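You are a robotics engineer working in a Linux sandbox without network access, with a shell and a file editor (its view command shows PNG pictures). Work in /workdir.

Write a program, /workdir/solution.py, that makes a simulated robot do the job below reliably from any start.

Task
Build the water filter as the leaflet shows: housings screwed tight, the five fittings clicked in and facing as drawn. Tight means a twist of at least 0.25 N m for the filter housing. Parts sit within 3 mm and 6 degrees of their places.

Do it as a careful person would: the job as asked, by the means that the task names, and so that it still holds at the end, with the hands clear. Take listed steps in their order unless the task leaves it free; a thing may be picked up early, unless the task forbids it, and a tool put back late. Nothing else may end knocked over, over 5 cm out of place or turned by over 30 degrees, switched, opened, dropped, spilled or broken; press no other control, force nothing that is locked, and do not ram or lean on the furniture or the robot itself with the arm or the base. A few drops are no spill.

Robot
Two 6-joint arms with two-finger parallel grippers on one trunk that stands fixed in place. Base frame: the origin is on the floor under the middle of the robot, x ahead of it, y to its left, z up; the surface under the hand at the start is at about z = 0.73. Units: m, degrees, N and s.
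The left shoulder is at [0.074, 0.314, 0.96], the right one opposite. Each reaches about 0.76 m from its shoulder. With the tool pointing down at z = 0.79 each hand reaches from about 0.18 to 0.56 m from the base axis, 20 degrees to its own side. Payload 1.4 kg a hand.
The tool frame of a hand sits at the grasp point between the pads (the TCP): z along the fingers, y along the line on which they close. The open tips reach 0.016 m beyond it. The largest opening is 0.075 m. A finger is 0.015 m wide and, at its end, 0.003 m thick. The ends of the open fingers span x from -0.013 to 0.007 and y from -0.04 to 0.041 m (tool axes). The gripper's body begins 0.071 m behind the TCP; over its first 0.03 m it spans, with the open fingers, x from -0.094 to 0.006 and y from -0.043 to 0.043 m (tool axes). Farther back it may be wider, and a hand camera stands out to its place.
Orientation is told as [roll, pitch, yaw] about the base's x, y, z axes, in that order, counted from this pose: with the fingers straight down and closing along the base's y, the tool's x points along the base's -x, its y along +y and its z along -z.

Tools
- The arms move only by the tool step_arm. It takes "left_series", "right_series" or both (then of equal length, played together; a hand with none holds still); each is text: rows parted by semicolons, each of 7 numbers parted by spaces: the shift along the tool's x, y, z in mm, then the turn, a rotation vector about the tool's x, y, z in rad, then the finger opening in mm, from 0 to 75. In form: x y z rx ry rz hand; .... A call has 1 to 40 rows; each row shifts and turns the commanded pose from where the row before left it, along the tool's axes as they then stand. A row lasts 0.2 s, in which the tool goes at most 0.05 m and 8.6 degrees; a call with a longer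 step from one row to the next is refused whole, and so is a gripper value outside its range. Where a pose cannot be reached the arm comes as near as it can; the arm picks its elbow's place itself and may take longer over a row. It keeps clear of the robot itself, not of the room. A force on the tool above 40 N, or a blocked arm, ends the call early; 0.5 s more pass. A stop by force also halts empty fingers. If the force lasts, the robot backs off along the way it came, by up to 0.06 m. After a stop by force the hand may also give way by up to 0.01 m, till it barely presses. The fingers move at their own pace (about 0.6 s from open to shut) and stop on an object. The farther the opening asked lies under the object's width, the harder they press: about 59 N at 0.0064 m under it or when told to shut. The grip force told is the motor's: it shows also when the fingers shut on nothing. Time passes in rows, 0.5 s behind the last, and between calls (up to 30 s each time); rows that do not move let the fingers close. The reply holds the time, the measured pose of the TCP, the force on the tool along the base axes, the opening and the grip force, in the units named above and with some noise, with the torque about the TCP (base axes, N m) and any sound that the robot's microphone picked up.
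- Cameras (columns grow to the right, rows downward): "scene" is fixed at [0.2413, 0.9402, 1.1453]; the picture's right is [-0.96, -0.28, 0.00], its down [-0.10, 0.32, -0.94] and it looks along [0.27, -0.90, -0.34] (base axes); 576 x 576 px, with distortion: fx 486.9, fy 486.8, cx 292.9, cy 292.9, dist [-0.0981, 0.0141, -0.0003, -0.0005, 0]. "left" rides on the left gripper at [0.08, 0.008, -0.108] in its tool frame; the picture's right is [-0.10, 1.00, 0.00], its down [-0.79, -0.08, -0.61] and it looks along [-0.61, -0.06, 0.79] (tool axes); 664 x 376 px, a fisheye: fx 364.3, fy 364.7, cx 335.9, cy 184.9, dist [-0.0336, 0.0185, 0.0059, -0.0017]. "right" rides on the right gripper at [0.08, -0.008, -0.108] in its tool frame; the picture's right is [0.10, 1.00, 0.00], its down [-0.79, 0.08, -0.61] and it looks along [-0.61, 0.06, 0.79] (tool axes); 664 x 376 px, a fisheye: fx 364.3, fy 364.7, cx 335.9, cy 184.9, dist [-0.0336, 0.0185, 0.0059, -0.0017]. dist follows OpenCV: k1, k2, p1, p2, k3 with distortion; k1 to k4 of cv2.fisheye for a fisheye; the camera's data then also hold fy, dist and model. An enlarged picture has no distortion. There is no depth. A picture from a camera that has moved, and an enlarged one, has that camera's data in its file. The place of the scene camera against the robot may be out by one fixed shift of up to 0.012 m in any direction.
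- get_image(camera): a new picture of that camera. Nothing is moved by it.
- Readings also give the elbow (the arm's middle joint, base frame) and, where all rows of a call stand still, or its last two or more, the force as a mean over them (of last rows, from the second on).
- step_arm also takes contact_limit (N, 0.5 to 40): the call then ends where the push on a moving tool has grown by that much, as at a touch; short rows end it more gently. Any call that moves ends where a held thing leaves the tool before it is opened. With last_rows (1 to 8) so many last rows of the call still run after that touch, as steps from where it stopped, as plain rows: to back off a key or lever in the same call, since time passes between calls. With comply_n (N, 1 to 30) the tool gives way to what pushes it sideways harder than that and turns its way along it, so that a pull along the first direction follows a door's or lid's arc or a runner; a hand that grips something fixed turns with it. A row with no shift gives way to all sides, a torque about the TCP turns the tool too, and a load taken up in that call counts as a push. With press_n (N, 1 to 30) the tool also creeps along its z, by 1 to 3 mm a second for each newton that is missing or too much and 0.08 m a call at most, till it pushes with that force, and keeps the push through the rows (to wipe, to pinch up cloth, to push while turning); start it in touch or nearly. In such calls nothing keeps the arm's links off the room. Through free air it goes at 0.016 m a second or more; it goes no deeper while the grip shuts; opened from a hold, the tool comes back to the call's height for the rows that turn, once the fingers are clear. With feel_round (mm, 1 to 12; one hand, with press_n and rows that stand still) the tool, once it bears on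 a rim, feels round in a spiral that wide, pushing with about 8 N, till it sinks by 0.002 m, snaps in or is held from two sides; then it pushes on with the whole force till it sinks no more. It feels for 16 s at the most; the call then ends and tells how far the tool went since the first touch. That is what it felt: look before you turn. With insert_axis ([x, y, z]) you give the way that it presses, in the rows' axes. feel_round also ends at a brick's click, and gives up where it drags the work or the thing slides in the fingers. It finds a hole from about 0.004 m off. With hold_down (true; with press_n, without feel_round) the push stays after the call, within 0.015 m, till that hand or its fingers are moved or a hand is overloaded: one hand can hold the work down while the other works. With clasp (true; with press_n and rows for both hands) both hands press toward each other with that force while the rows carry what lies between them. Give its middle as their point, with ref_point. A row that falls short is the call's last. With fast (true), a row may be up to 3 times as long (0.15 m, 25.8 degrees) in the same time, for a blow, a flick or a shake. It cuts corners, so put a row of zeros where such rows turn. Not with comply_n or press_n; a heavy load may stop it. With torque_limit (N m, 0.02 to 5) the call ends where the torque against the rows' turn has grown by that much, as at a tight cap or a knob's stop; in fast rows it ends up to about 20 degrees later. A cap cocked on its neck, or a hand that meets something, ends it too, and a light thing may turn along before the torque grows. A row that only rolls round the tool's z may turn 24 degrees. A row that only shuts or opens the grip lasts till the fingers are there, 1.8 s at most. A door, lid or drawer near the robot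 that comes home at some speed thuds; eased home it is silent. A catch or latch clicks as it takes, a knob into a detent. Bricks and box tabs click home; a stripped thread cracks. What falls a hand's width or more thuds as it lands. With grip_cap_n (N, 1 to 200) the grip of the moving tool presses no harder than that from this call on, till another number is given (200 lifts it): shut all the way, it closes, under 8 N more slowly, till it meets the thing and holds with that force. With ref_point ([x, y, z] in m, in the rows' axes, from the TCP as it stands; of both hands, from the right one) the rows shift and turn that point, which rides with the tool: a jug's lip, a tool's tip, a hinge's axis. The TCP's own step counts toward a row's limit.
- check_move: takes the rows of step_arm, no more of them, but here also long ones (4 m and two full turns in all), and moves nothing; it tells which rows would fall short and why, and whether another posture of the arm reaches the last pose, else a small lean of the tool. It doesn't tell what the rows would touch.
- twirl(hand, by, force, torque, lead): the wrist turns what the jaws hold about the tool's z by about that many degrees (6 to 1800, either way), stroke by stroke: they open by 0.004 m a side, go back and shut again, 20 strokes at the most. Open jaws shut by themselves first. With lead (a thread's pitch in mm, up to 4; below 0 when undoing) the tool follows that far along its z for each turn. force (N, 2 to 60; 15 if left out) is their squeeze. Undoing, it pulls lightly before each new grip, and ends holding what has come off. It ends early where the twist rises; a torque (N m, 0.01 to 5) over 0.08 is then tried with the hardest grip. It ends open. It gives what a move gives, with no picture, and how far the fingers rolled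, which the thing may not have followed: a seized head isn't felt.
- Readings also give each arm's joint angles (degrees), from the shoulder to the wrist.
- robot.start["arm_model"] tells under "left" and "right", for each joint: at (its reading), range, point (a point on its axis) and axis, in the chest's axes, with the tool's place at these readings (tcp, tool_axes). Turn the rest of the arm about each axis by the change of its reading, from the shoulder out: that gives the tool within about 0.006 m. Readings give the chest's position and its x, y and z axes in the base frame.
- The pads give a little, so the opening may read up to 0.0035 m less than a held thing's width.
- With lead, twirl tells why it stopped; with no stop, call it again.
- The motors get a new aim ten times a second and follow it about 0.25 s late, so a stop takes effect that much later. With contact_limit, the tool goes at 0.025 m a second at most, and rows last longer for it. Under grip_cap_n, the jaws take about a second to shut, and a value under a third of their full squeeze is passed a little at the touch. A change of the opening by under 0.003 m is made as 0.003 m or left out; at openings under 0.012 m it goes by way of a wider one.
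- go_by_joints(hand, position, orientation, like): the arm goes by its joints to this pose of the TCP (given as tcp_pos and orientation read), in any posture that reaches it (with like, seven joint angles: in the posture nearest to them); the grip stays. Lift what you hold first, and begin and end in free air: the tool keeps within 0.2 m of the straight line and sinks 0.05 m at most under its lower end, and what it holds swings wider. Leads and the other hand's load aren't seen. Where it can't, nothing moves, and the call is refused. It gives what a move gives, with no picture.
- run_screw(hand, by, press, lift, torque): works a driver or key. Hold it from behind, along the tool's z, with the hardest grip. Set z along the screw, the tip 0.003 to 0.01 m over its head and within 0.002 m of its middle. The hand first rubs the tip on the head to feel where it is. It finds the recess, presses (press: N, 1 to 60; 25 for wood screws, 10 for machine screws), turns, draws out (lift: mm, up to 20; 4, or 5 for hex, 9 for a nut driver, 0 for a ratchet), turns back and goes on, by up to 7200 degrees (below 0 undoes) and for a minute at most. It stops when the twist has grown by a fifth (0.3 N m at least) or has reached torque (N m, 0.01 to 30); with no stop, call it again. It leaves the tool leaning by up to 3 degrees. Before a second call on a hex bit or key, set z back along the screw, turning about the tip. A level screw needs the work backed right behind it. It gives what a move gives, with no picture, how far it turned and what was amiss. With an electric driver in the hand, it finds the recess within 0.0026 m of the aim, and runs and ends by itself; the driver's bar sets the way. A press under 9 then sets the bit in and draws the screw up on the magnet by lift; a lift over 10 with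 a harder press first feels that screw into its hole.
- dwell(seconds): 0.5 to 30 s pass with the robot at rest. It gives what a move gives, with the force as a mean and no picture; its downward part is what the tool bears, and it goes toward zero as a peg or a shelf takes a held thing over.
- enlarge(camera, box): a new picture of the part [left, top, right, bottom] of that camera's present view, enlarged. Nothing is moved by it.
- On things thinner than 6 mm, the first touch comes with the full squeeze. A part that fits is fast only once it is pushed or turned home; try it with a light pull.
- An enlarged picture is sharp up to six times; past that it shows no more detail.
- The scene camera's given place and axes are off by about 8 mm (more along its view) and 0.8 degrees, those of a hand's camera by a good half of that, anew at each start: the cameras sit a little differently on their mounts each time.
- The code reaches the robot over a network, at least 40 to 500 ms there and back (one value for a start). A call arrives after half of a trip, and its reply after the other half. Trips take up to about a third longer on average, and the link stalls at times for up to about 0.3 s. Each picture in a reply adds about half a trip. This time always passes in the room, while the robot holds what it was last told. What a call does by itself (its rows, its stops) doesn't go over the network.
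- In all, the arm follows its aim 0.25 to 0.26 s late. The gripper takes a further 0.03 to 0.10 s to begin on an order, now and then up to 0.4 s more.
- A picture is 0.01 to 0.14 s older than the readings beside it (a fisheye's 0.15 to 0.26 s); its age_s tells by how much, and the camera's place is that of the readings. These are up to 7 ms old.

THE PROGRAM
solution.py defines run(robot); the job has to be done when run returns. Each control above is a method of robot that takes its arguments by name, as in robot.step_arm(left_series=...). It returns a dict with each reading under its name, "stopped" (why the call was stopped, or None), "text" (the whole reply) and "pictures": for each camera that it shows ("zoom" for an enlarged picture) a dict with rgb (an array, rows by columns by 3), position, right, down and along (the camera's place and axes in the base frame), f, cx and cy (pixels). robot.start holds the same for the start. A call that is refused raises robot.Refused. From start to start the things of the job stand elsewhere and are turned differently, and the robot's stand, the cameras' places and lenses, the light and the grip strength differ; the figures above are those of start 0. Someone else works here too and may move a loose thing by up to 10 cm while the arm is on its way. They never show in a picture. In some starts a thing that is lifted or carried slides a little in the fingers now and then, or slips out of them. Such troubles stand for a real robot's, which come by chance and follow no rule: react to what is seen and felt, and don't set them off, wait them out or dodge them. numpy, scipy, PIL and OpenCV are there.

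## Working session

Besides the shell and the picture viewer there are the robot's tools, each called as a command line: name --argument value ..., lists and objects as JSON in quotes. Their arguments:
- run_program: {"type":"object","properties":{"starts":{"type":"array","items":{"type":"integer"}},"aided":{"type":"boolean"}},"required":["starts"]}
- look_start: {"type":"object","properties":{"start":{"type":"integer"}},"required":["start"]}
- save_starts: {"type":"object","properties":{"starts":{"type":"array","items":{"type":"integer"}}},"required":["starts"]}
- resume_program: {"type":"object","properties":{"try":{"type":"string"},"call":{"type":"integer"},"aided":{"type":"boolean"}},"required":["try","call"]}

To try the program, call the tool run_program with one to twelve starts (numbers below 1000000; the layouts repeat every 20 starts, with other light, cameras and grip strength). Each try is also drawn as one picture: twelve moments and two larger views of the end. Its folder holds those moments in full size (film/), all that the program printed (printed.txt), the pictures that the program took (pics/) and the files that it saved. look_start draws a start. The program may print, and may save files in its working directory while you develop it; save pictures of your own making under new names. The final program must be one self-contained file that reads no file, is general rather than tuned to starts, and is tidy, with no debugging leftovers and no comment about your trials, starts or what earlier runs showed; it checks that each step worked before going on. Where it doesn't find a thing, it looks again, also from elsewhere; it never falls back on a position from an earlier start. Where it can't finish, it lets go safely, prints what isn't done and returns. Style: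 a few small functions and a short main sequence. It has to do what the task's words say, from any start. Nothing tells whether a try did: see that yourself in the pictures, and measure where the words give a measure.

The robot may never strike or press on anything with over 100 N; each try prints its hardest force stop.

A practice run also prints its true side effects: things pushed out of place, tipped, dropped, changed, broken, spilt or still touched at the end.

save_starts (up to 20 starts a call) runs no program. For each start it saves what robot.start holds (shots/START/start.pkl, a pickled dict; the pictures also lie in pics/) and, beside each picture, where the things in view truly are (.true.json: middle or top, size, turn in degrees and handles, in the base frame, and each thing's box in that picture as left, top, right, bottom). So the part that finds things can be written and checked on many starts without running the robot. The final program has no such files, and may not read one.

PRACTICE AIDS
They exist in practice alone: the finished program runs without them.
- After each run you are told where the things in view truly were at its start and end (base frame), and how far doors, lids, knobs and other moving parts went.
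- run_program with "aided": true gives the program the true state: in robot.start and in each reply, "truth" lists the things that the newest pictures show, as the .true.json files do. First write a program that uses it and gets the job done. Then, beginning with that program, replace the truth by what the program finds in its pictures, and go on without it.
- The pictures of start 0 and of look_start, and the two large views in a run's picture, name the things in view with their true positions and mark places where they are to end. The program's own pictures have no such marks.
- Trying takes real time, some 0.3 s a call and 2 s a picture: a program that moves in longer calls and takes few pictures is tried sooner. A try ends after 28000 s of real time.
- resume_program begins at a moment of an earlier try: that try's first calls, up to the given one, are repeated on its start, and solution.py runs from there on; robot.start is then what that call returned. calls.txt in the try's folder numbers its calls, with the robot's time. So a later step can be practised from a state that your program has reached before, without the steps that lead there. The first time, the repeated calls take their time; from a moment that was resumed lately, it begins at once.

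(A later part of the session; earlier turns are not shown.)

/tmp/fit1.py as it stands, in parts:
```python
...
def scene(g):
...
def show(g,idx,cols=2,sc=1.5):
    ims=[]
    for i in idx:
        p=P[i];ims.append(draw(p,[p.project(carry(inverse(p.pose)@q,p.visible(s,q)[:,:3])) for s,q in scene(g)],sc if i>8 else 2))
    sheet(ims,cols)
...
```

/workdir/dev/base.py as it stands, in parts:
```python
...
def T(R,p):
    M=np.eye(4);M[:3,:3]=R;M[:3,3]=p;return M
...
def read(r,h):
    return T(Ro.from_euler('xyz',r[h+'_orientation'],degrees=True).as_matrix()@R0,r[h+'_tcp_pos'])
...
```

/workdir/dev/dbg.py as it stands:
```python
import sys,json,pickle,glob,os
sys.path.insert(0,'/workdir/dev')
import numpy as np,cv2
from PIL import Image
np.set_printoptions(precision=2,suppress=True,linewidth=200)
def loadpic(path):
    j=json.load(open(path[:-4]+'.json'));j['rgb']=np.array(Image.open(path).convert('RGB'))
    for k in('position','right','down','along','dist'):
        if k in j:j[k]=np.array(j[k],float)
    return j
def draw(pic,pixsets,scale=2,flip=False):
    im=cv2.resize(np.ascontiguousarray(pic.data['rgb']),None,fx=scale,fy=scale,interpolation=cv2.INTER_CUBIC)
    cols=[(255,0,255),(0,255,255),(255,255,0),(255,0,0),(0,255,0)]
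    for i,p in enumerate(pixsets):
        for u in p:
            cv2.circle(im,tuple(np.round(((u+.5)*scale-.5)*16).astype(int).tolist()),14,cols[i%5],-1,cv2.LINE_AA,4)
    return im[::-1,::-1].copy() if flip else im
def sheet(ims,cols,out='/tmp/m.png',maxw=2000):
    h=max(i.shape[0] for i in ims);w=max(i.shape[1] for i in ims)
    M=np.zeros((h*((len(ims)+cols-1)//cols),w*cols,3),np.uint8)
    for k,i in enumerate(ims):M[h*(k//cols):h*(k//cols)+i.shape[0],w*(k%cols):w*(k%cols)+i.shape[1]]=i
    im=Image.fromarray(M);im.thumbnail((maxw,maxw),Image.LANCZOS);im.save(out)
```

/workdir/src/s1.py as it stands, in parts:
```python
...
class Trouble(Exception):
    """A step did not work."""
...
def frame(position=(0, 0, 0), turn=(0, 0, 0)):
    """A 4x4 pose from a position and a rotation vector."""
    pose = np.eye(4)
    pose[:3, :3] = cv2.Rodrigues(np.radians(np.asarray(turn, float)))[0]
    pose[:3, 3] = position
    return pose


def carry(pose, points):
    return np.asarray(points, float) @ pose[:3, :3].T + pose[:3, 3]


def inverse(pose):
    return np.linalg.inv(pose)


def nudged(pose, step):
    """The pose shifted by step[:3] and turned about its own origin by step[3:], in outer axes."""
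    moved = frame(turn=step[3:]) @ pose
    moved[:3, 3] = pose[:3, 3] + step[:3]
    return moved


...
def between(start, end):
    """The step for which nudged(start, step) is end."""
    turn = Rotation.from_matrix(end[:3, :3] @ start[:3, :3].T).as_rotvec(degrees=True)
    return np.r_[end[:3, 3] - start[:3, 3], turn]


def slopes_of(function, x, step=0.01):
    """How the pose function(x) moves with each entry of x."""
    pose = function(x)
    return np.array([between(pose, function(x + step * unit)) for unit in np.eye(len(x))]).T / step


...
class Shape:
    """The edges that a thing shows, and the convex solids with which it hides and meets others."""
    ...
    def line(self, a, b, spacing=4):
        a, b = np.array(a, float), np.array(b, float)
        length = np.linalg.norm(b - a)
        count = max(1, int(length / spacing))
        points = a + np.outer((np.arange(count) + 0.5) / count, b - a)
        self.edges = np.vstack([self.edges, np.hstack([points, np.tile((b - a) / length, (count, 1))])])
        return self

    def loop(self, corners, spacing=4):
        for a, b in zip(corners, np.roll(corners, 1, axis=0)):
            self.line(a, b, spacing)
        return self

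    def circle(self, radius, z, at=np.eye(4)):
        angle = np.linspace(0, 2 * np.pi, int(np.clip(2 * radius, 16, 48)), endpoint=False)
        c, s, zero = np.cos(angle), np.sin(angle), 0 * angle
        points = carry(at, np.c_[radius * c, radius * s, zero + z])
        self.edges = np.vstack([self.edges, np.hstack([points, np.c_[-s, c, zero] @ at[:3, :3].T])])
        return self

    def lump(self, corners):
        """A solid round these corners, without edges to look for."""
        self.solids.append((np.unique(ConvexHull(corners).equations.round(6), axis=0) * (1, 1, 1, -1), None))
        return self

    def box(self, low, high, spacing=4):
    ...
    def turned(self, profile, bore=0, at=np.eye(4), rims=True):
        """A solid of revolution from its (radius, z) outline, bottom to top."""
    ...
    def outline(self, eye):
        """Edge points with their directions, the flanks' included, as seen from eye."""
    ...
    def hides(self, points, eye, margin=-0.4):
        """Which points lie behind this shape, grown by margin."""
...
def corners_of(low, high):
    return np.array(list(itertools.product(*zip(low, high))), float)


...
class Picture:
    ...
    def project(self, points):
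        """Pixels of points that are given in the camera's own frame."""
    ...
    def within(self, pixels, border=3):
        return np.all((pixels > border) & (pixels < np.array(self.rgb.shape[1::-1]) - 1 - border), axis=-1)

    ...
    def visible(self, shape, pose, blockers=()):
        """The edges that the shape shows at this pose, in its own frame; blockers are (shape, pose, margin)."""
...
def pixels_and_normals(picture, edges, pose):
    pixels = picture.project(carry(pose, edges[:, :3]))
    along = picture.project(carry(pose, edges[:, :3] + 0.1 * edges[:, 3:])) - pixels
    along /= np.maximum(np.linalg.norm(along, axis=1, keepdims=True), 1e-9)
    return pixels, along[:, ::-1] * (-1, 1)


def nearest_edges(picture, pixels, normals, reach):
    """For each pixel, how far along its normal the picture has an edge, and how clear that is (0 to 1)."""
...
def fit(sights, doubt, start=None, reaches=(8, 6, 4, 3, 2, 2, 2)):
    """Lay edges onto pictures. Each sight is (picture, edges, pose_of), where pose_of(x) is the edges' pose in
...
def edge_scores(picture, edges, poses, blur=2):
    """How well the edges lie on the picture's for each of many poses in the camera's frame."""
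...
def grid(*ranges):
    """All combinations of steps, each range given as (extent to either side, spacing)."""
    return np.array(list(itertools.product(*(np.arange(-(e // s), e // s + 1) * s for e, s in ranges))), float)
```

View /tmp/m.png

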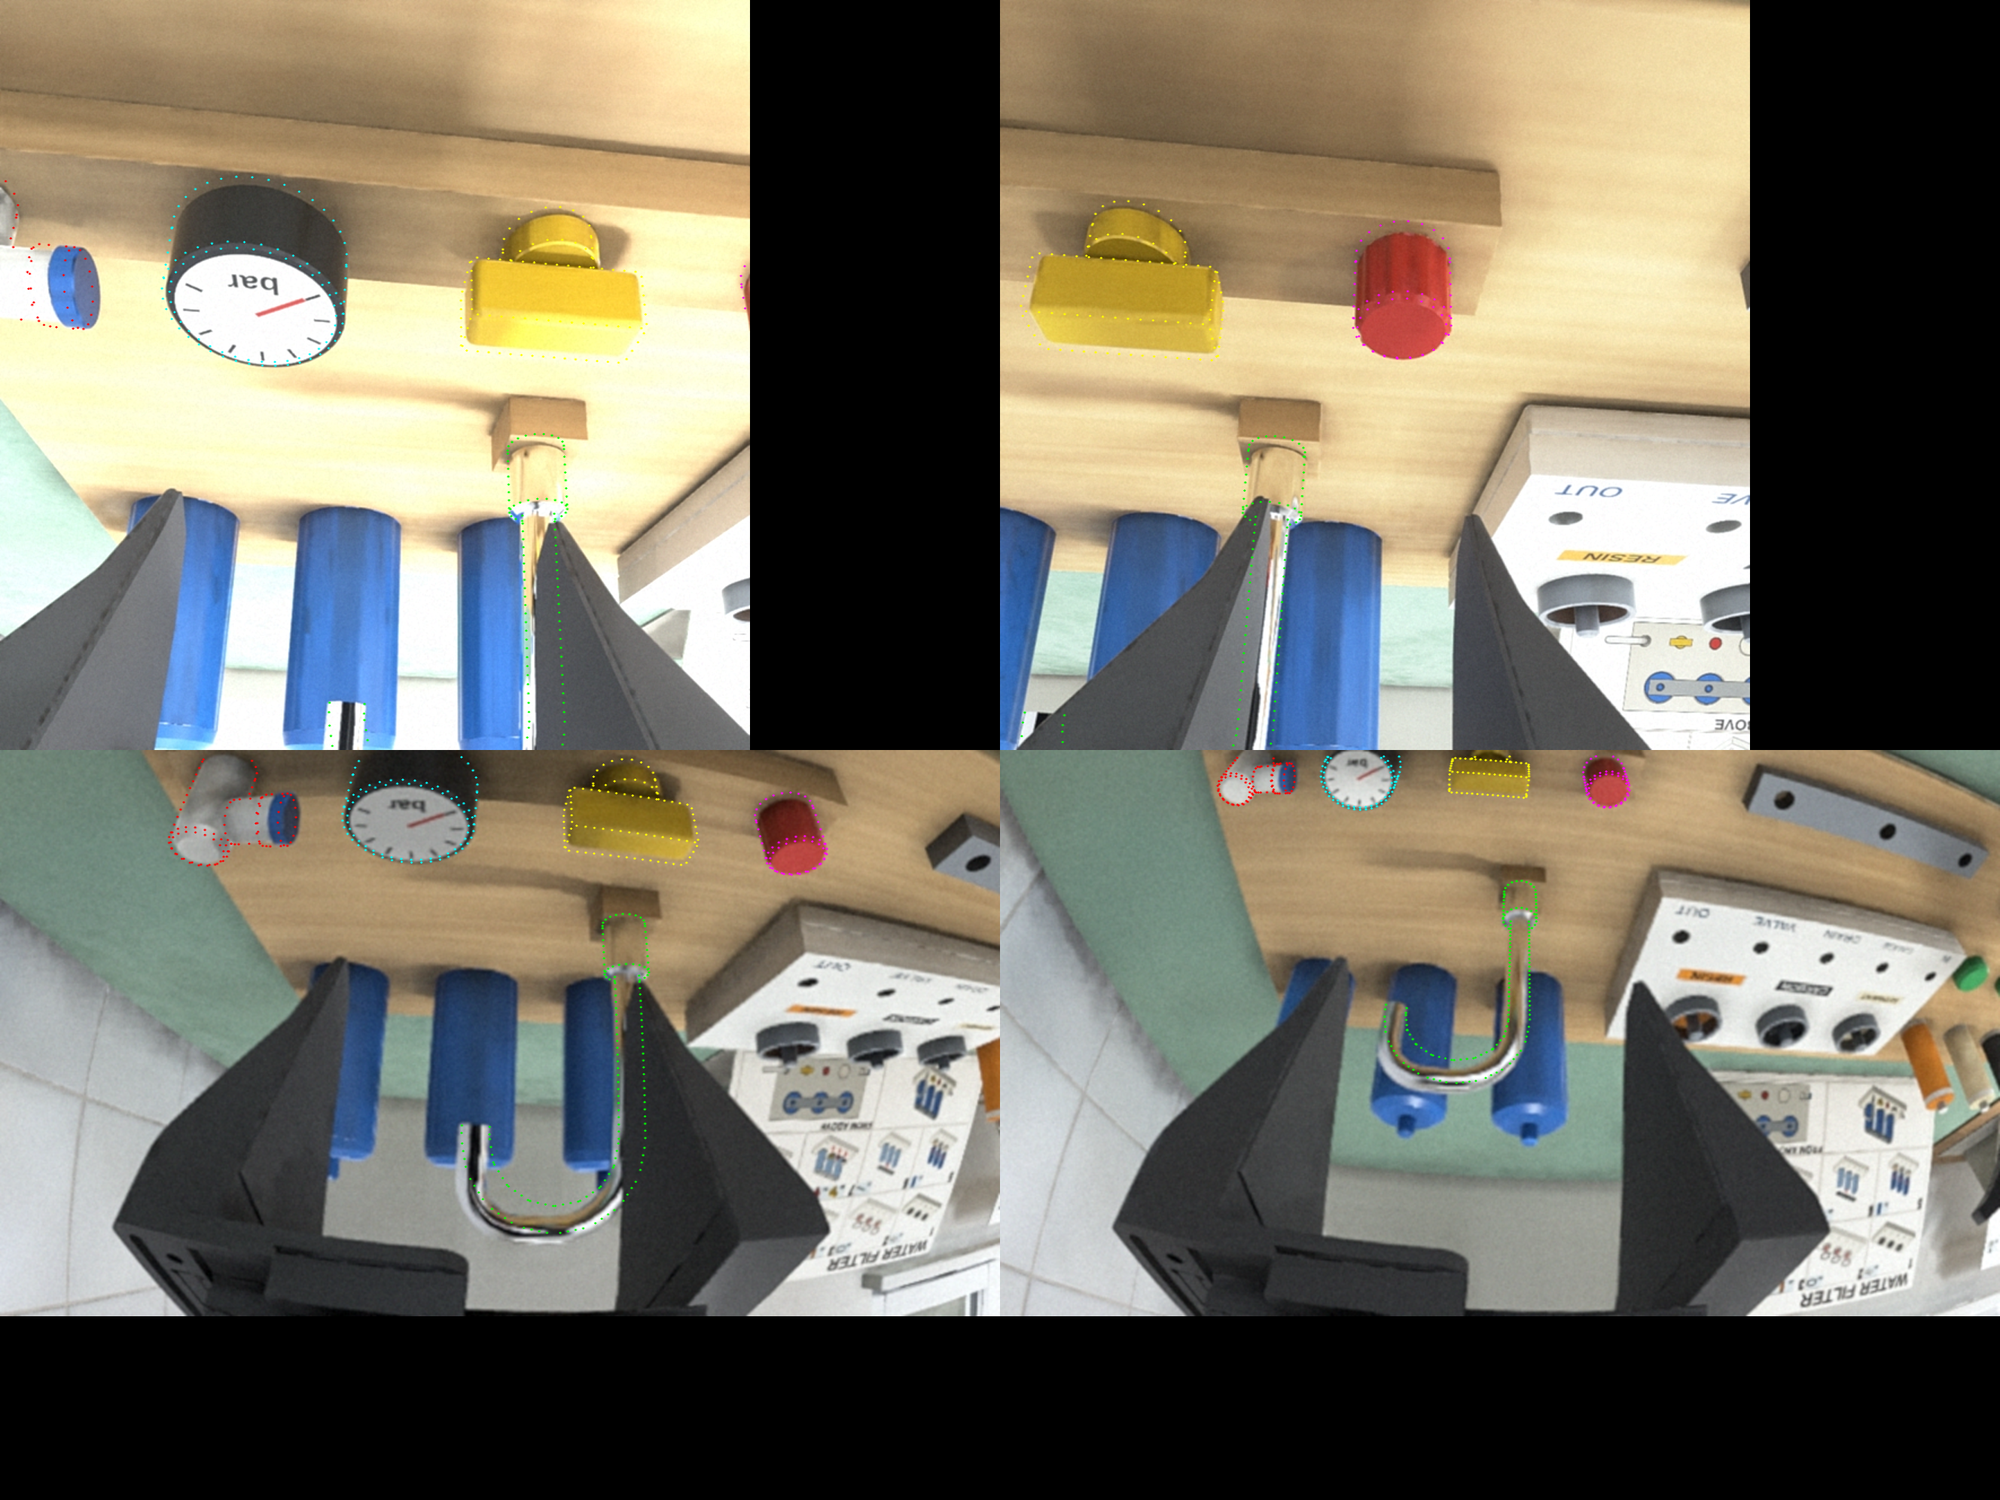

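```bash
cd /workdir && cat > dev/pfit.py <<'E'
# parametric shape fit: scene(g)->[(shape,pose)], pictures with poses, optional blockers per picture
def pfit(scene,G,P,blk=None,reaches=(6,5,4,3,2,2),prior=3,fixed=()):
    keys=[k for k in G if k not in fixed];g=np.array([G[k] for k in keys],float)+1e-3;g0=g.copy();n=len(g)
    def mk(g):return scene({**G,**dict(zip(keys,g))})
    def alledges(sc,eye):
        o=[]
        for s,p in sc:
            e=s.outline(carry(inverse(p),eye));o.append(np.c_[carry(p,e[:,:3]),e[:,3:]@p[:3,:3].T])
        return np.vstack(o)
    for reach in reaches:
        sc=mk(g);scs=[mk(g+d) for d in 1e-4*np.eye(n)];N=np.eye(n)/prior**2;b=-(g-g0)/prior**2
        for i,p in enumerate(P):
            eye=p.pose[:3,3];W=inverse(p.pose);E=alledges(sc,eye);idx=np.where(p.within(p.project(carry(W,E[:,:3]))))[0]
            for s,q,m in [(s,q,-.4) for s,q in sc]+(blk[i] if blk else []):idx=idx[~s.hides(carry(inverse(q),E[idx,:3]),carry(inverse(q),eye),m)]
            if not len(idx):continue
            px,nr=pixels_and_normals(p,E[idx],W);J=[]
            for s2 in scs:
                E2=alledges(s2,eye);J.append(((p.project(carry(W,E2[idx,:3]))-px)*nr).sum(1)/1e-4 if len(E2)==len(E) else 0*px[:,0])
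            k=p.data['f']/364;J=np.array(J).T/k;m,c=nearest_edges(p,px,nr,reach*k);m/=k;wt=c/(1+(2.5*m/reach)**2);N+=J.T@(J*wt[:,None]);b+=J.T@(wt*m)
        g=g+np.linalg.solve(N,b)
    return {**G,**{k:round(float(x),1) for k,x in zip(keys,g)}}
E
cat > /tmp/fit2.py <<'E'
__name__='x'
exec(open('/tmp/fit1.py').read());exec(open('/workdir/dev/pfit.py').read())
import vis
blk=[[(vis.gripper(V[i]['e']['r']['right_width']*1000),V[i]['pose']@inverse(V[i]['mount']),2)] for i in(88,89,48,49,90,50,14,91,92,88,89,48,49)]
G.update(dz=2,g0=12,vy=18,v2=26,tz=103,tR=32.5,tr=6,eb=8,en=7.5,e1=23)
G=pfit(scene,G,P,blk);print(G)
show(G,[9,0],2)
E
export OMP_NUM_THREADS=1; python3 /tmp/fit2.py
cat > src/s2.py <<'E'
# ---------------------------------------------------------------- the robot's build

DOWNWARD = frame(turn=(0, 180, 0))
LINKS = [((20, 0, 0), (0, 1, 0)), ((0, 0, 264), (0, 1, 0)), ((-60, 0, 245), (0, 1, 0))]
JOINT_LOW, JOINT_HIGH = np.array([-148, -88, 30, -88, 2, -118]), np.array([173, 118, 175, 88, 178, 118])
CAMERA_MOUNT = {"left": frame((80, 7.8, -107), (-28.42, -31.37, 91.75)),
                "right": frame((79.9, -7.8, -107.7), (-30.57, -27.72, 81.1))}
FINGER_BACK = [(5.9, 3.14, 12.4), (6.0, 5.06, 1.4), (6.0, 7.37, -11.6), (6.8, 13.94, -29.6), (6.8, 21.5, -47.6)]
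FINGER_FRONT = [(-12.7, 0.77, 10.4), (-22.1, 0.77, -1.6), (-29.6, 0.77, -13.6), (-37.1, 0.77, -25.6)]
OPEN = 75


def hand_pose(position, lean=0, heading=0, roll=0):
    """A tool pose with the fingers leaning from straight down toward the heading."""
    return frame(position, (0, 0, heading)) @ frame(turn=(roll, 0, 0)) @ frame(turn=(0, -lean, 0)) @ DOWNWARD


def gripper(width):
    """The hand's shape in its tool frame, with the edges of the fingers that its own camera sees."""
    shape = Shape().lump(corners_of((-94, -43, -140), (6, 43, -62)))
    for side in (1, -1):
        def placed(points):
            return (np.array(points) + (0, width / 2, 0)) * (1, side, 1)
        for curve in (FINGER_BACK, FINGER_FRONT)[:1 + (width > 30)]:
            for a, b in zip(placed(curve), placed(curve)[1:]):
                shape.line(a, b, 2.5)
        shape.line(*placed([(3.8, 0.5, 18.2), (3.8, 2, 18.2)]), 0.5)
        knuckle = [(6, 0, -12), (-29, 0, -12), (6, 7.5, -12), (-29, 5, -12)]
        shape.lump(placed(knuckle + [(6, 0, 16), (-9, 0, 16), (6, 3, 16), (-9, 3, 16)]))
        shape.lump(placed(knuckle + [(6, 0, -66), (-66, 0, -66), (6, 28, -66), (-66, 20, -66)]))
    return shape


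def chain(joints, side):
    """The TCP's pose at these six joint angles, with each joint's axis and a point on it."""
    links = [((60, 300 * side, 960), (0, 0, -side)), *LINKS, ((0, 0, 73.5), (-side, 0, 0)), ((0, 0, 0), (0, 0, -side))]
    pose, axes, points = np.eye(4), [], []
    for (offset, axis), angle in zip(links, joints - np.array([0, 0, 0, 0, 90, 0])):
        pose = pose @ frame(offset, np.multiply(axis, angle))
        axes.append(pose[:3, :3] @ axis)
        points.append(pose[:3, 3])
    return pose @ frame((44.1, 0, 166.8)), np.array(axes), np.array(points)


def solve_joints(pose, side):
    """The joint angles for a TCP pose with the elbow up, or None beyond the arm's length."""
    wrist = carry(pose, (-44.1, 0, -166.8)) - (60, 300 * side, 960)
    swing = np.degrees(np.arctan2(wrist[1], wrist[0]))
    into = frame(turn=(0, 0, -swing))
    pitch, bend, spin = Rotation.from_matrix((into @ pose)[:3, :3]).as_euler("YXZ", degrees=True)
    out, _, up = carry(into, wrist) - (20, 0, 0) - carry(frame(turn=(0, pitch, 0)), (0, 0, 73.5))
    upper, fore, span = 264, np.hypot(60, 245), np.hypot(out, up)
    if not abs(upper - fore) < span < upper + fore:
        return None
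    shoulder = np.degrees(np.arctan2(out, up) - np.arccos((upper ** 2 + span ** 2 - fore ** 2) / (2 * upper * span)))
    elbow = np.degrees(np.arccos((span ** 2 - upper ** 2 - fore ** 2) / (2 * upper * fore)) + np.arctan2(60, 245))
    flex = (pitch - shoulder - elbow + 180) % 360 - 180
    return np.array([-side * swing, shoulder, elbow, flex, 90 - side * bend, -side * spin])


def weight_levers(joints, side):
    """How hard the hand's weight pulls each joint round, as a share of its pull on a lever of 300 mm."""
    pose, axes, points = chain(joints, side)
    return (np.cross(carry(pose, (-44, 0, -110)) - points, (0, 0, -1)) * axes).sum(1) / 300


E
cat > /tmp/k.py <<'E'
import sys;sys.path.insert(0,'/workdir/dev')
from dbg import *
exec(open('/workdir/src/s1.py').read());exec(open('/workdir/src/s2.py').read())
for side in(1,-1):
    q=np.array([20,30,70,-40,70,35.]);print(solve_joints(chain(q,side)[0],side))
from scipy.optimize import least_squares
V=pickle.load(open('/workdir/dev/cal2.pkl','rb'))
for key in sorted({(v['run'],v['h']) for v in V}):
    W=[v for v in V if(v['run'],v['h'])==key];side=1 if key[1]=='left' else -1
    Q=[solve_joints(v['tcp'],side) for v in W];L=[weight_levers(q,side) for q in Q]
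    S=np.array([15,15,15,1,1,1,1,1,4,3,2,1,1,2,1,1])
    def f(x):
        B=frame((60,300*side,960))@frame(x[:3],(x[3],x[4],0))@frame((-60,-300*side,-960))
        return np.concatenate([between(B@chain(q+x[5:11]+np.r_[0,x[11:]]*l,side)[0]@v['mount'],v['pose'])/(1,1,1,.15,.15,.15) for v,q,l in zip(W,Q,L)]+[x/S])
    s=least_squares(f,np.zeros(16));print(key,len(W),s.x,s.fun[:-16].reshape(-1,6).std(0))
E
python3 /tmp/k.py
```

```text
{'X': 385.2, 'dr': 10.8, 'dh': 20.3, 'dz': 2.6, 'gr': 18.5, 'g0': 11.1, 'g1': 26.7, 'gd': 16.9, 'vr': 10.5, 'v0': 10.5, 'vx': 5.1, 'vy': 18.5, 'v1': 11.2, 'v2': 25.8, 'er': 9.8, 'eh': 31.9, 'ez': 23.6, 'en': 7.2, 'e1': 24.1, 'e2': 28.9, 'eb': 7.8, 'tb': 9.6, 'th': 25.2, 'tr': 5.1, 'tz': 103.7, 'tR': 32.2, 'te': 94.0, 'TX': 478.8, 'TY': -175.7, 'dy': -139.9, 'vY': -199.7, 'gy': -264.5, 'ey': -329.6, 'dt': 9.5, 'et': 10.0}
[ 20.  30.  70. -40.  70.  35.]
[ 20.  30.  70. -40.  70.  35.]
('005_start0', 'left') 13 [-4.32 -3.66  3.05 -0.15 -0.45  0.51  0.41  0.12 -1.68  2.4  -0.07  0.1   0.32  0.92  0.13  0.  ] [0.53 0.86 0.5  0.71 0.59 1.1 ]
('005_start0', 'right') 8 [15.01 -4.03 -3.5  -0.38 -1.02  0.08  0.03 -0.16  3.65 -0.31  3.43  0.48  0.39  1.51 -0.01 -0.  ] [0.84 1.6  0.39 0.84 1.26 1.15]
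('006_start1', 'left') 29 [12.32  2.74 -1.39  0.26 -0.58 -0.01  0.7  -0.93  2.87 -1.06 -0.98  0.01  1.08  0.57  0.22  0.  ] [0.71 1.2  0.6  1.02 1.22 0.89]
('006_start1', 'right') 14 [-9.11  0.7   2.8  -0.24 -1.01  0.22  1.03 -0.57 -3.11  0.76  1.12 -0.46  1.41  1.7   0.16 -0.  ] [1.   0.81 1.01 0.92 1.55 0.96]
('006_start4', 'left') 24 [18.19 -1.84 -5.66  0.41 -0.5   1.06  0.52 -1.2   5.16  2.95 -0.38  0.01  0.72  1.51  0.6   0.  ] [1.37 1.54 0.58 0.82 0.78 0.8 ]Traceback (most recent call last):
  File "/tmp/k.py", line 10, in <module>
    Q=[solve_joints(v['tcp'],side) for v in W];L=[weight_levers(q,side) for q in Q]
                                                  ~~~~~~~~~~~~~^^^^^^^^
  File "<string>", line 63, in weight_levers
  File "<string>", line 38, in chain
TypeError: unsupported operand type(s) for -: 'NoneType' and 'int'
```

```bash
cd /workdir && python3 - <<'E'
s=open('src/s2.py').read()
s=s.replace('''DOWNWARD = frame(turn=(0, 180, 0))
''','''CHEST = frame((0, 0, 960))
DOWNWARD = frame(turn=(0, 180, 0))
''')
s=s.replace('''"""The TCP's pose at these six joint angles, with each joint's axis and a point on it."""
    links = [((60, 300 * side, 960)''','''"""The TCP's pose in the chest's frame at six joint angles, with each joint's axis and a point on it."""
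    links = [((60, 300 * side, 0)''')
s=s.replace('''"""The joint angles for a TCP pose with the elbow up, or None beyond the arm's length."""
    wrist = carry(pose, (-44.1, 0, -166.8)) - (60, 300 * side, 960)''','''"""The joint angles, elbow up, for a TCP pose in the chest's frame; beyond its reach the arm is stretched out."""
    wrist = carry(pose, (-44.1, 0, -166.8)) - (60, 300 * side, 0)''')
s=s.replace('''    upper, fore, span = 264, np.hypot(60, 245), np.hypot(out, up)
    if not abs(upper - fore) < span < upper + fore:
        return None
''','''    upper, fore = 264, np.hypot(60, 245)
    span = np.clip(np.hypot(out, up), upper - fore + 0.01, upper + fore - 0.01)
''')
s+='''# ---------------------------------------------------------------- one arm

# What may be amiss in an arm's readings: the stand (6), the joints' zeros (6), their sag (6) and a local rest (6).
ERROR_MEAN = np.r_[0, 0, 0, 0, -0.7, 0, np.zeros(6), 0, 0.1, 0.7, 1.3, 0.2, 0, np.zeros(6)]
ERROR_SPREAD = np.r_[12, 8, 5, 0.4, 0.4, 0.5, 0.6, 0.6, 0.7, 3.5, 2, 2, 0.01, 0.4, 0.5, 0.6, 0.3, 0.01, np.full(6, 0.1)]
BACKLASH = np.array([0.22, 0.08, 0, 0, 0, 0])
FRICTION = np.array([0.5, 0.9, 0.65, 0.45, 0.35, 0.4])
SMALLEST_TURN = np.array([0.04, 0.04, 0.05, 0.07, 0.08, 0.1])
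STIFFNESS = np.radians([80, 80, 80, 10, 10, 10])


class Arm:
    """Moves a hand to true poses: it keeps an estimate of the readings' errors and of the joints' friction."""

    def __init__(self, robot, name):
        self.robot, self.name, self.side = robot, name, 1 if name == "left" else -1
        self.mount = CAMERA_MOUNT[name]
        self.errors, self.doubt = ERROR_MEAN.copy(), np.diag(ERROR_SPREAD ** 2)
        self.lag = np.outer((-1, 1), FRICTION)
        self.joints = np.delete(robot.start[f"{name}_joint angles"], 2)
        self.opening, self.heard = OPEN, ""
        self.read(robot.start)
        self.aim = self.joints

    def read(self, reply):
        told = frame(np.multiply(reply[f"{self.name}_tcp_pos"], 1000))
        told[:3, :3] = Rotation.from_euler("xyz", reply[f"{self.name}_orientation"], degrees=True).as_matrix()
        motors = solve_joints(inverse(CHEST) @ told @ DOWNWARD, self.side)
        joints = np.clip(self.joints, motors - BACKLASH, motors + BACKLASH)
        keep = np.r_[np.ones(18), np.full(6, np.exp(-np.abs(joints - self.joints).max() / 25))]
        self.errors = self.errors * keep
        self.doubt = self.doubt * np.outer(keep, keep) + np.diag((1 - keep ** 2) * ERROR_SPREAD ** 2)
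        self.joints, self.reply = joints, reply
        self.width = 1000 * reply[f"{self.name}_width"]

    def pose_with(self, errors):
        stand, zeros, sag, rest = errors.reshape(4, 6)
        true = self.joints + zeros + rest + sag * weight_levers(self.joints, self.side)
        return nudged(CHEST, stand) @ chain(true, self.side)[0]

    @property
    def pose(self):
        return self.pose_with(self.errors)

    def joints_for(self, goal):
        stand, zeros, sag, rest = self.errors.reshape(4, 6)
        joints = plain = solve_joints(inverse(nudged(CHEST, stand)) @ goal, self.side) - zeros - rest
        for _ in range(2):
            joints = plain - sag * weight_levers(joints, self.side)
        return joints

    def drive(self, aims, rest=2, **options):
        """Send the motors through these joint aims, one row each, and then let them rest."""
        rows = []
        for aim in [*aims, *[aims[-1]] * rest]:
            step = between(np.eye(4), inverse(chain(self.aim, self.side)[0]) @ chain(aim, self.side)[0])
            count = int(max(np.linalg.norm(step[:3]) / 48, np.linalg.norm(step[3:]) / 8)) + 1
            for k in range(count):
                shift = carry(frame(turn=-step[3:] * k / count), step[:3] / count)
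                rows.append(" ".join(f"{v:.6f}" for v in (*shift, *np.radians(step[3:] / count), self.opening)))
            self.aim = aim
        for first in range(0, len(rows), 40):
            self.read(self.robot.step_arm(**{f"{self.name}_series": ";".join(rows[first:first + 40])}, **options))
            if self.reply["stopped"]:
                raise Trouble(f"the {self.name} arm was stopped: {self.reply['stopped']}")

    def follow(self, path, free=True):
        """Go through these joint angles, leading each joint by its friction. In free air the lead is learned."""
        last, aim, ways, aims = self.joints, self.aim, np.zeros(6, int), []
        start = self.joints
        for joints in path:
            moves = np.abs(joints - last) > SMALLEST_TURN
            ways = np.where(moves, joints > last, ways)
            lead = self.lag[ways, range(6)]
            if not aims:
                aims.append(np.where(moves, last + 0.85 * lead + 0.15 * self.lag.mean(0), aim))
            aim, last = np.where(moves, joints + lead, aim), np.where(moves, joints, last)
            aims.append(aim)
        self.drive(aims)
        if free:
            surprise = (last - self.joints) * (last != start)
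            self.lag[ways, range(6)] += surprise
            self.lag[1 - ways, range(6)] += surprise * min(1, np.abs(last - start).max() / 15)

    def line_to(self, goal, pace):
        start = self.pose
        step = between(start, goal)
        count = int(max(np.linalg.norm(step[:3]) / pace, 5 * np.linalg.norm(step[3:]) / pace)) + 1
        return [self.joints_for(nudged(start, step * k / count)) for k in range(1, count + 1)]

    def move(self, goal, pace=30, free=True):
        """Go straight to a true pose, by pace mm a row."""
        self.follow(self.line_to(goal, pace), free)

    def settle(self, goal, within=0.4, pace=10):
        for _ in range(6):
            miss = between(self.pose, goal)
            if np.linalg.norm(miss * (1, 1, 1, 1.5, 1.5, 1.5)) < within:
                break
            self.move(goal, pace)

    def jump(self, goal):
        """Go to a pose in free air by the robot's own planning, which also sets the motors' aim afresh."""
        self.aim = self.joints_for(goal)
        told = CHEST @ chain(self.aim, self.side)[0] @ DOWNWARD
        angles = Rotation.from_matrix(told[:3, :3]).as_euler("xyz", degrees=True)
        self.read(self.robot.go_by_joints(hand=self.name, position=(told[:3, 3] / 1000).tolist(),
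                                          orientation=angles.tolist(), like=np.insert(self.aim, 2, 0).tolist()))

    def grip(self, opening, force=200):
        self.opening = opening
        self.drive([self.aim], rest=7, grip_cap_n=force)

    def picture(self):
        reply = self.robot.get_image(camera=self.name)
        return Picture(reply["pictures"][self.name], self.pose @ self.mount)

    def find_mount(self):
        """Measure how the camera sits on the hand, from the fingers in its picture."""
        picture, hand = self.picture(), gripper(self.width)
        edges, steps = picture.visible(hand, self.pose), grid(*[(12, 1.5)] * 3, *[(0, 1)] * 3)

        def seen(step):
            return inverse(nudged(CAMERA_MOUNT[self.name], step))
        best = steps[edge_scores(picture, edges, np.array([seen(step) for step in steps]), 3).argmax()]
        step, _, share = fit([(picture, edges, seen)], np.diag([3.3] * 3 + [0.27] * 3) ** 2, best)
        self.mount = inverse(seen(step))
        return share

    def correct(self, picture, shape, pose, blockers, reaches=(8, 6, 4, 3, 2, 2, 2), start=None):
        """Improve the estimate of the errors from a picture of a shape whose pose is known."""
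        def seen(step):
            return inverse(self.pose_with(self.errors + step) @ self.mount) @ pose
        edges = picture.visible(shape, pose, blockers)
        step, doubt, share = fit([(picture, edges, seen)], self.doubt, start, reaches)
        if share > 0.5:
            self.errors, self.doubt = self.errors + step, doubt
            picture.pose = self.pose @ self.mount
        return share


'''
open('src/s2.py','w').write(s)
E
cat > dev/hooks.py <<'E'
# ---- development hooks
import pickle,time,base64,zlib,traceback
np.set_printoptions(precision=2,suppress=True,linewidth=220)
LOG=[]
class Spy:
    def __init__(s,robot):s.r=robot;s.start=robot.start;s.Refused=robot.Refused;s.n=0;s.last=robot.start;s.truth=robot.start.get('truth')
    def __getattr__(s,k):
        f=getattr(s.r,k)
        def g(**a):
            r=f(**a);s.n+=1;s.last=r
            if r.get('truth'):s.truth=r['truth']
            extra={k2:v for k2,v in r.items() if k2 not in('pictures','truth','text','stopped','clock') and not k2.startswith(('left_','right_','chest','left joints','right joints')) }
            if extra or r.get('stopped'):print('  #',s.n,k,r.get('stopped'),extra)
            LOG.append(dict(n=s.n,call=k,args=a,r={k2:v for k2,v in r.items() if k2 not in('pictures','text')}))
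            return r
        return g
def truth(robot,name,near):
    c=[t for t in robot.truth or[] if name in t['name']]
    if not c:return None
    t=min(c,key=lambda t:np.linalg.norm(np.array(t['centre'])*1000-near))
    return (np.array(t['centre'])*1000).round(1).tolist(),t.get('yaw'),t.get('tilt')
def snap(robot,picture,tag,sets=()):
    im=cv2.resize(np.ascontiguousarray(picture.data['rgb']),None,fx=2,fy=2,interpolation=cv2.INTER_CUBIC)
    cols=[(255,0,255),(0,255,255),(255,255,0),(255,0,0),(0,255,0)]
    for i,(e,pose) in enumerate(sets):
        for u in picture.project(carry(inverse(picture.pose)@pose,e[:,:3])):cv2.circle(im,tuple(np.round(((u+.5)*2-.5)*16).astype(int).tolist()),12,cols[i%5],-1,cv2.LINE_AA,4)
    cv2.imwrite('v%04d_%s.jpg'%(robot.n,tag.replace(' ','_')),im[::-1,::-1,::-1],[1,88])
E
cat > dev/e3.py <<'E'
def base_shape():
    s=Shape().box((-77.5,-145,-26.5),(77.5,145,0),5)
    for y in(122,60,0,-60,-122):s.circle(6.2,0,frame((-45.5,y,0)))
    for y in(85,0,-85):
        at=frame((34.5,y,0))
        s.turned([(22.85,0),(22.85,13.5)],19.3,at).turned([(5.4,0),(5.4,22.5),(3.9,24)],0,at)
        s.loop([(-15.3,y-27.2,0),(-3.1,y-27.2,0),(-3.1,y+27.2,0),(-15.3,y+27.2,0)])
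    return s
BASE=base_shape();BP=frame((532.5,55,775))
def first(robot,a):
    a.jump(hand_pose((370,55+a.side*60,950),0,-a.side*15));print('lag after jump',a.aim-a.joints);a.drive([a.aim]);print('  after rest',a.aim-a.joints)
    print('mount',a.find_mount(),between(CAMERA_MOUNT[a.name],a.mount))
    p=a.picture();blk=[(gripper(a.width),a.pose,2)];E=p.visible(BASE,BP,blk)
    steps=grid((0,1),(0,1),(0,1),(9,.7),(9,.7),(6,2))
    sc=edge_scores(p,E[::3],np.array([inverse(p.pose@frame(turn=s[3:]))@BP for s in steps]),3)
    want=between(p.pose,p.pose@frame(turn=steps[sc.argmax()][3:]))
    S=slopes_of(lambda e:a.pose_with(e)@a.mount,a.errors);x=a.doubt@S.T@np.linalg.solve(S@a.doubt@S.T,want)
    p.pose=a.pose_with(a.errors+x)@a.mount
    print('first',a.correct(p,BASE,BP,[(gripper(a.width),p.pose@inverse(a.mount),2)],(14,12,10,8,6,4,3,2,2),x),a.errors)
def look(robot,a,tag=None):
    p=a.picture();P=a.pose;sh=a.correct(p,BASE,BP,[(gripper(a.width),a.pose,2)]);print('   look %.2f'%sh,between(P,a.pose))
    if tag:snap(robot,p,tag,[(p.visible(BASE,BP),BP)])
    return p
def run(robot):
    robot=Spy(robot)
    try:
        a=Arm(robot,'left');first(robot,a)
        for g in[hand_pose((450,100,900),10,-30),hand_pose((440,50,880),10,30),hand_pose((500,55,870),30,-25),hand_pose((567,55,850),30,-25),hand_pose((567,55,835),30,-25),hand_pose((567,55,820),30,-25),hand_pose((568,55,820),30,-25),hand_pose((567,56,820),30,-25),hand_pose((567,55,821),30,-25),hand_pose((480,85,820),30,-20)]:
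            a.move(g);print('move',between(g,a.pose),a.lag[0],a.lag[1])
            for i in range(3):
                if np.linalg.norm(between(g,a.pose)*(1,1,1,1.5,1.5,1.5))>.4:a.move(g,10);print('  re',between(g,a.pose))
            look(robot,a)
        P=a.pose;a.read(robot.dwell(seconds=10));print('creep',between(P,a.pose),a.aim-a.joints)
        a.grip(0,20);print(a.width)
        g=hand_pose((480,85,800),30,-20);a.move(g);a.settle(g);look(robot,a)
        for z in(796,792,789,786):
            g=hand_pose((480,85,z),30,-20);a.move(g,2,False);print(z,between(g,a.pose),a.reply.get('left_mean force'),a.reply['left_moment'])
        aim=a.aim;q=a.joints
        pose,axes,pts=chain(q,1);tau=(np.cross(carry(pose,(0,0,16))-pts,(0,0,-1))*axes).sum(1)/1000;print('tau/N',tau*1000)
        for F in(2,4,6,8,10,0):
            a.drive([aim+F*tau/STIFFNESS]*2,rest=4);print(F,'aim',a.aim-aim,'q',a.joints-q,between(g,a.pose),a.reply.get('left_mean force'),a.reply['left_moment'])
            if F in(4,10,0):e,d=a.errors,a.doubt;a.doubt=d+np.diag([0]*18+[1]*6);look(robot,a);print('  dq',a.errors[18:]-e[18:]);a.errors,a.doubt=e,d
        a.move(hand_pose((480,85,850),30,-20),10,False)
    except Exception:traceback.print_exc()
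    pickle.dump(LOG,open('log.pkl','wb'))
E
cat src/s1.py src/s2.py dev/hooks.py dev/e3.py > solution.py; python3 -c "import solution"
```

```text
(no output)
```

run_program --starts '[4]' --aided true

```text
start 4: the program ran to its end; ended at 116 s after 77 calls; force stops 0; side effects: none; picture: runs/007_start4/film.png
truly, at the start (base frame, m): sealing ring middle [0.395, 0.267, 0.755], turned -90.0 degrees; sediment cartridge middle [0.595, 0.345, 0.796], turned -90.0 degrees; centring cap middle [0.495, 0.265, 0.752], turned -90.0 degrees; sealing ring middle [0.395, 0.345, 0.755], turned -90.0 degrees; carbon cartridge middle [0.595, 0.425, 0.796], turned -90.0 degrees; centring cap middle [0.495, 0.345, 0.752], turned -90.0 degrees; sealing ring middle [0.395, 0.423, 0.755], turned -90.0 degrees; resin cartridge middle [0.595, 0.265, 0.796], turned -90.0 degrees; centring cap middle [0.495, 0.425, 0.752], turned -90.0 degrees; top brace middle [0.38, 0.055, 0.751], turned -90.0 degrees; filter housing middle [0.595, -0.155, 0.811], turned -90.0 degrees; filter housing middle [0.595, -0.24, 0.811], turned -90.0 degrees; filter housing middle [0.595, -0.325, 0.811], turned -90.0 degrees; inlet elbow middle [0.385, -0.32, 0.77], turned -90.0 degrees; pressure gauge middle [0.385, -0.265, 0.766], turned -90.0 degrees; drain stopper middle [0.385, -0.14, 0.763], turned -90.0 degrees
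truly, at the end (base frame, m): sealing ring middle [0.395, 0.267, 0.755], turned -90.0 degrees; sediment cartridge middle [0.595, 0.345, 0.796], turned -90.0 degrees; centring cap middle [0.495, 0.265, 0.752], turned -90.0 degrees; sealing ring middle [0.395, 0.345, 0.755], turned -90.0 degrees; carbon cartridge middle [0.595, 0.425, 0.796], turned -90.0 degrees; centring cap middle [0.495, 0.345, 0.752], turned -90.0 degrees; sealing ring middle [0.395, 0.423, 0.755], turned -90.0 degrees; resin cartridge middle [0.595, 0.265, 0.796], turned -90.0 degrees; centring cap middle [0.495, 0.425, 0.752], turned -90.0 degrees; top brace middle [0.38, 0.055, 0.751], turned -90.0 degrees; filter housing middle [0.595, -0.155, 0.811], turned -90.0 degrees; filter housing middle [0.595, -0.24, 0.811], turned -90.0 degrees; filter housing middle [0.595, -0.325, 0.811], turned -90.0 degrees; inlet elbow middle [0.385, -0.32, 0.77], turned -90.0 degrees; pressure gauge middle [0.385, -0.265, 0.766], turned -90.0 degrees; drain stopper middle [0.385, -0.14, 0.763], turned -90.0 degrees
0.21 -1.3   0.08  0.12  0.01]
move [ 0.06  0.2  -1.3   0.14 -0.01  0.26] [-0.51 -1.15 -0.51 -0.25 -0.34 -0.18] [0.4  1.03 0.19 0.15 0.13 0.17]
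  re [-0.25  0.1  -0.43  0.09 -0.08  0.02]
  re [-0.04  0.32  0.1   0.02 -0.01  0.07]
  # 48 get_image None {'taken': ''}
   look 0.86 [ 1.07  0.53  1.35 -0.06 -0.18  0.12]
move [-0.48 -0.59  1.68  0.04  0.14 -0.24] [-0.57 -0.97 -0.27 -0.76 -0.41 -0.05] [ 0.36  1.2   0.49 -0.15  0.23  0.3 ]
  re [ 0.51  0.51 -2.11 -0.01 -0.24  0.16]
  re [-0.22  0.28 -1.45 -0.14  0.06  0.21]
  re [-0.14 -1.32  0.39 -0.39 -0.17  0.04]
  # 53 get_image None {'taken': ''}
   look 0.91 [ 0.81 -0.72 -0.85 -0.06  0.07 -0.05]
creep [ 0.63 -0.64  1.24 -0.11 -0.06 -0.07] [ 0.29 -0.89 -0.53  0.46 -0.16 -0.26]
0.0
  # 63 get_image None {'taken': ''}
   look 0.90 [ 0.41  0.83  0.08 -0.02  0.08  0.12]
796 [-0.59  1.5  -0.57 -0.01  0.06  0.36] [0.88, 0.15, 1.86] [0.07, 0.08, -0.02]
792 [ 0.31  0.57  0.78 -0.09  0.09  0.21] [-3.87, 2.84, 1.4] [0.03, 0.05, 0.03]
789 [ 0.43  0.4   3.26 -0.04 -0.03  0.16] [-0.3, 0.59, 4.67] [0.05, 0.15, 0.03]
786 [ 0.54  0.31  5.85 -0.05 -0.02  0.13] [-0.65, 0.99, 5.69] [0.06, 0.17, 0.03]
tau/N [  0.   462.84 313.44 111.65   3.14  -3.17]
2 aim [ 0.    0.66  0.45  1.28  0.04 -0.04] q [ 0.    0.    0.17 -0.17 -0.06 -0.09] [ 0.1   0.42  5.25 -0.05 -0.02  0.02] [0.74, -0.17, 8.32] [0.12, 0.2, 0.04]
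4 aim [ 0.    1.33  0.9   2.56  0.07 -0.07] q [ 0.    0.11  0.18 -0.2  -0.13 -0.15] [-0.24  0.45  4.38 -0.03  0.08 -0.06] [-1.55, 1.15, 9.26] [0.08, 0.12, 0.01]
  # 70 get_image None {'taken': ''}
   look 0.89 [ 0.33 -0.95  2.03  0.01 -0.19 -0.06]
  dq [ 0.13 -0.22 -0.13  0.18  0.12  0.01]
6 aim [ 0.    1.99  1.35  3.84  0.11 -0.11] q [ 0.    0.13  0.36 -0.39 -0.14 -0.17] [-0.64  0.64  3.68 -0.03  0.09 -0.09] [-0.34, 0.32, 11.2] [0.11, 0.19, 0.05]
8 aim [ 0.    2.65  1.8   5.12  0.14 -0.15] q [ 0.07  0.2   0.45 -0.54 -0.03 -0.16] [-0.93  0.53  2.9   0.06  0.05 -0.09] [-1.64, 0.93, 12.99] [0.06, 0.09, -0.01]
10 aim [ 0.    3.31  2.24  6.4   0.18 -0.18] q [ 0.16  0.24  0.51 -0.51  0.2  -0.08] [-1.52  0.76  2.28  0.26  0.08  0.01] [-0.26, 0.2, 14.48] [0.12, 0.17, -0.03]
  # 74 get_image None {'taken': ''}
   look 0.32 [0. 0. 0. 0. 0. 0.]
  dq [0. 0. 0. 0. 0. 0.]
0 aim [0. 0. 0. 0. 0. 0.] q [ 0.16  0.01  0.37 -0.49  0.12 -0.21] [-0.3  -0.1   4.68  0.09 -0.21 -0.15] [-2.55, 1.71, 6.29] [0.03, 0.02, 0.0]
  # 76 get_image None {'taken': ''}
   look 0.90 [ 0.31 -0.39  1.73  0.04 -0.15 -0.09]
  dq [ 0.06 -0.21 -0.08  0.16  0.08 -0.08]
```

```bash
cd /workdir && grep -v "get_image" runs/007_start4/printed.txt | head -60; head -20 runs/007_start4/calls.txt | cut -c1-200
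```

```text
lag after jump [ 0.43  0.95 -0.89  0.61  0.    0.11]
  after rest [ 0.19  0.72 -0.59  0.48  0.12  0.17]
mount 0.98 [-2.39  3.8  -0.73  0.11 -0.02 -0.18]
first 0.8530612244897959 [14.5  -7.11 -0.3   0.19 -0.64 -0.31  0.21  0.34  0.17  3.66  3.31 -0.9   0.    0.29  0.77  1.3   0.2   0.    0.01  0.01  0.    0.    0.01 -0.  ]
move [-2.35  1.88 -4.02  0.73  0.51  0.06] [-0.59 -1.14 -1.21 -0.46 -0.79 -0.47] [ 0.41  0.66  0.09  0.44 -0.09  0.33]
  re [ 2.84 -0.56  2.03 -0.41 -0.45 -0.13]
  re [ 0.7  -0.72  2.83 -0.34 -0.18  0.09]
  re [-0.38 -0.88 -2.24 -0.08  0.06  0.01]
   look 0.91 [-0.05  0.65  0.04 -0.01  0.3  -0.11]
move [ 1.76 -1.36  3.04 -0.48 -0.49 -0.1 ] [-0.38 -0.89 -0.52  0.13 -0.4  -0.34] [0.42 0.81 0.34 0.39 0.38 0.38]
  re [-1.49  0.64 -0.85  0.29  0.27  0.26]
  re [ 0.36 -1.39  2.16 -0.28 -0.18 -0.1 ]
  re [-0.54  0.74 -0.03 -0.09  0.14  0.06]
   look 0.90 [ 0.42  0.07  1.01 -0.15 -0.1   0.11]
move [-0.69 -0.17  0.32  0.55  0.25 -0.04] [-0.51 -0.93  0.37 -0.8  -0.59 -0.32] [ 0.26  0.72  0.62 -0.78  0.06  0.08]
  re [-0.52  0.13 -0.79 -0.13  0.24 -0.19]
  re [ 0.27 -0.    0.1  -0.24 -0.05 -0.02]
  re [ 0.34  0.04 -0.51 -0.2  -0.16 -0.01]
   look 0.93 [ 1.08 -1.46  0.18 -0.19 -0.11 -0.13]
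move [ 0.64  0.58 -0.75 -0.12 -0.67  0.11] [-0.41 -0.43 -1.37  0.67 -0.43 -0.3 ] [ 0.42  1.27 -0.7   1.2   0.23  0.1 ]
  re [ 0.39  0.11 -0.92  0.03  0.14 -0.08]
  re [-0.06 -0.66  0.22  0.23  0.17 -0.24]
  re [-0.18 -0.35 -1.4   0.23  0.12 -0.06]
   look 0.91 [0.15 1.02 0.06 0.04 0.   0.06]
move [0.39 0.81 1.89 0.16 0.1  0.03] [-0.5  -1.02 -0.93 -0.8  -0.4  -0.28] [0.33 0.97 0.75 0.87 0.19 0.24]
  re [-2.09  1.   -3.62 -0.03  0.49  0.06]
  re [-1.16  0.58 -0.14  0.34  0.3  -0.18]
  re [ 0.37 -0.82  1.1   0.   -0.04 -0.19]
   look 0.86 [-0.57 -1.01 -0.87 -0.    0.05 -0.07]
move [ 1.66 -1.66  2.55 -0.34 -0.62  0.05] [-0.59 -1.1  -0.75 -0.27 -0.4  -0.06] [0.34 1.23 0.39 0.4  0.12 0.38]
  re [-0.46  1.85 -3.36  0.17  0.34  0.32]
  re [-0.08  0.46 -0.25 -0.17  0.24 -0.06]
  re [-0.26 -0.65  0.62 -0.14  0.13 -0.25]
   look 0.85 [ 0.18 -0.24  0.24 -0.04 -0.02  0.06]
move [ 0.52 -0.92  1.37 -0.17 -0.29 -0.02] [-0.51 -1.19 -0.88 -0.49 -0.07 -0.17] [0.49 1.11 0.56 0.44 0.41 0.37]
  re [ 1.76 -0.26  0.77  0.07 -0.17  0.08]
  re [ 0.37  0.91 -1.07  0.2   0.13  0.08]
  re [-1.14 -0.92  1.92 -0.06 -0.27 -0.14]
   look 0.86 [ 0.    0.08  0.17  0.02 -0.   -0.01]
move [-0.4   0.31 -0.3   0.   -0.15  0.02] [-0.52 -0.91 -0.27 -0.37 -0.33 -0.17] [0.32 1.07 0.23 0.22 0.4  0.37]
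  re [-0.73  1.31 -2.39  0.04  0.16  0.07]
  re [-0.41  0.9  -1.7   0.05  0.16  0.11]
  re [-0.13 -0.2   0.78 -0.11  0.25 -0.09]
   look 0.87 [-0.37  0.21 -1.3   0.08  0.12  0.01]
move [ 0.06  0.2  -1.3   0.14 -0.01  0.26] [-0.51 -1.15 -0.51 -0.25 -0.34 -0.18] [0.4  1.03 0.19 0.15 0.13 0.17]
  re [-0.25  0.1  -0.43  0.09 -0.08  0.02]
  re [-0.04  0.32  0.1   0.02 -0.01  0.07]
   look 0.86 [ 1.07  0.53  1.35 -0.06 -0.18  0.12]
move [-0.48 -0.59  1.68  0.04  0.14 -0.24] [-0.57 -0.97 -0.27 -0.76 -0.41 -0.05] [ 0.36  1.2   0.49 -0.15  0.23  0.3 ]
  re [ 0.51  0.51 -2.11 -0.01 -0.24  0.16]
  re [-0.22  0.28 -1.45 -0.14  0.06  0.21]
  re [-0.14 -1.32  0.39 -0.39 -0.17  0.04]
   look 0.91 [ 0.81 -0.72 -0.85 -0.06  0.07 -0.05]
creep [ 0.63 -0.64  1.24 -0.11 -0.06 -0.07] [ 0.29 -0.89 -0.53  0.46 -0.16 -0.26]
0.0
   look 0.90 [ 0.41  0.83  0.08 -0.02  0.08  0.12]
796 [-0.59  1.5  -0.57 -0.01  0.06  0.36] [0.88, 0.15, 1.86] [0.07, 0.08, -0.02]
792 [ 0.31  0.57  0.78 -0.09  0.09  0.21] [-3.87, 2.84, 1.4] [0.03, 0.05, 0.03]
789 [ 0.43  0.4   3.26 -0.04 -0.03  0.16] [-0.3, 0.59, 4.67] [0.05, 0.15, 0.03]
786 [ 0.54  0.31  5.85 -0.05 -0.02  0.13] [-0.65, 0.99, 5.69] [0.06, 0.17, 0.03]
1 1.6 s go_by_joints
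2 2.8 s step_arm
3 2.9 s get_image
4 3.4 s get_image
5 6.2 s step_arm
6 7.6 s step_arm
7 9.0 s step_arm
8 10.4 s step_arm
9 10.4 s get_image
10 14.0 s step_arm
11 15.6 s step_arm
12 17.0 s step_arm
13 18.4 s step_arm
14 18.5 s get_image
15 21.9 s step_arm
16 23.3 s step_arm
17 24.7 s step_arm
18 26.1 s step_arm
19 26.2 s get_image
20 28.2 s step_arm
```

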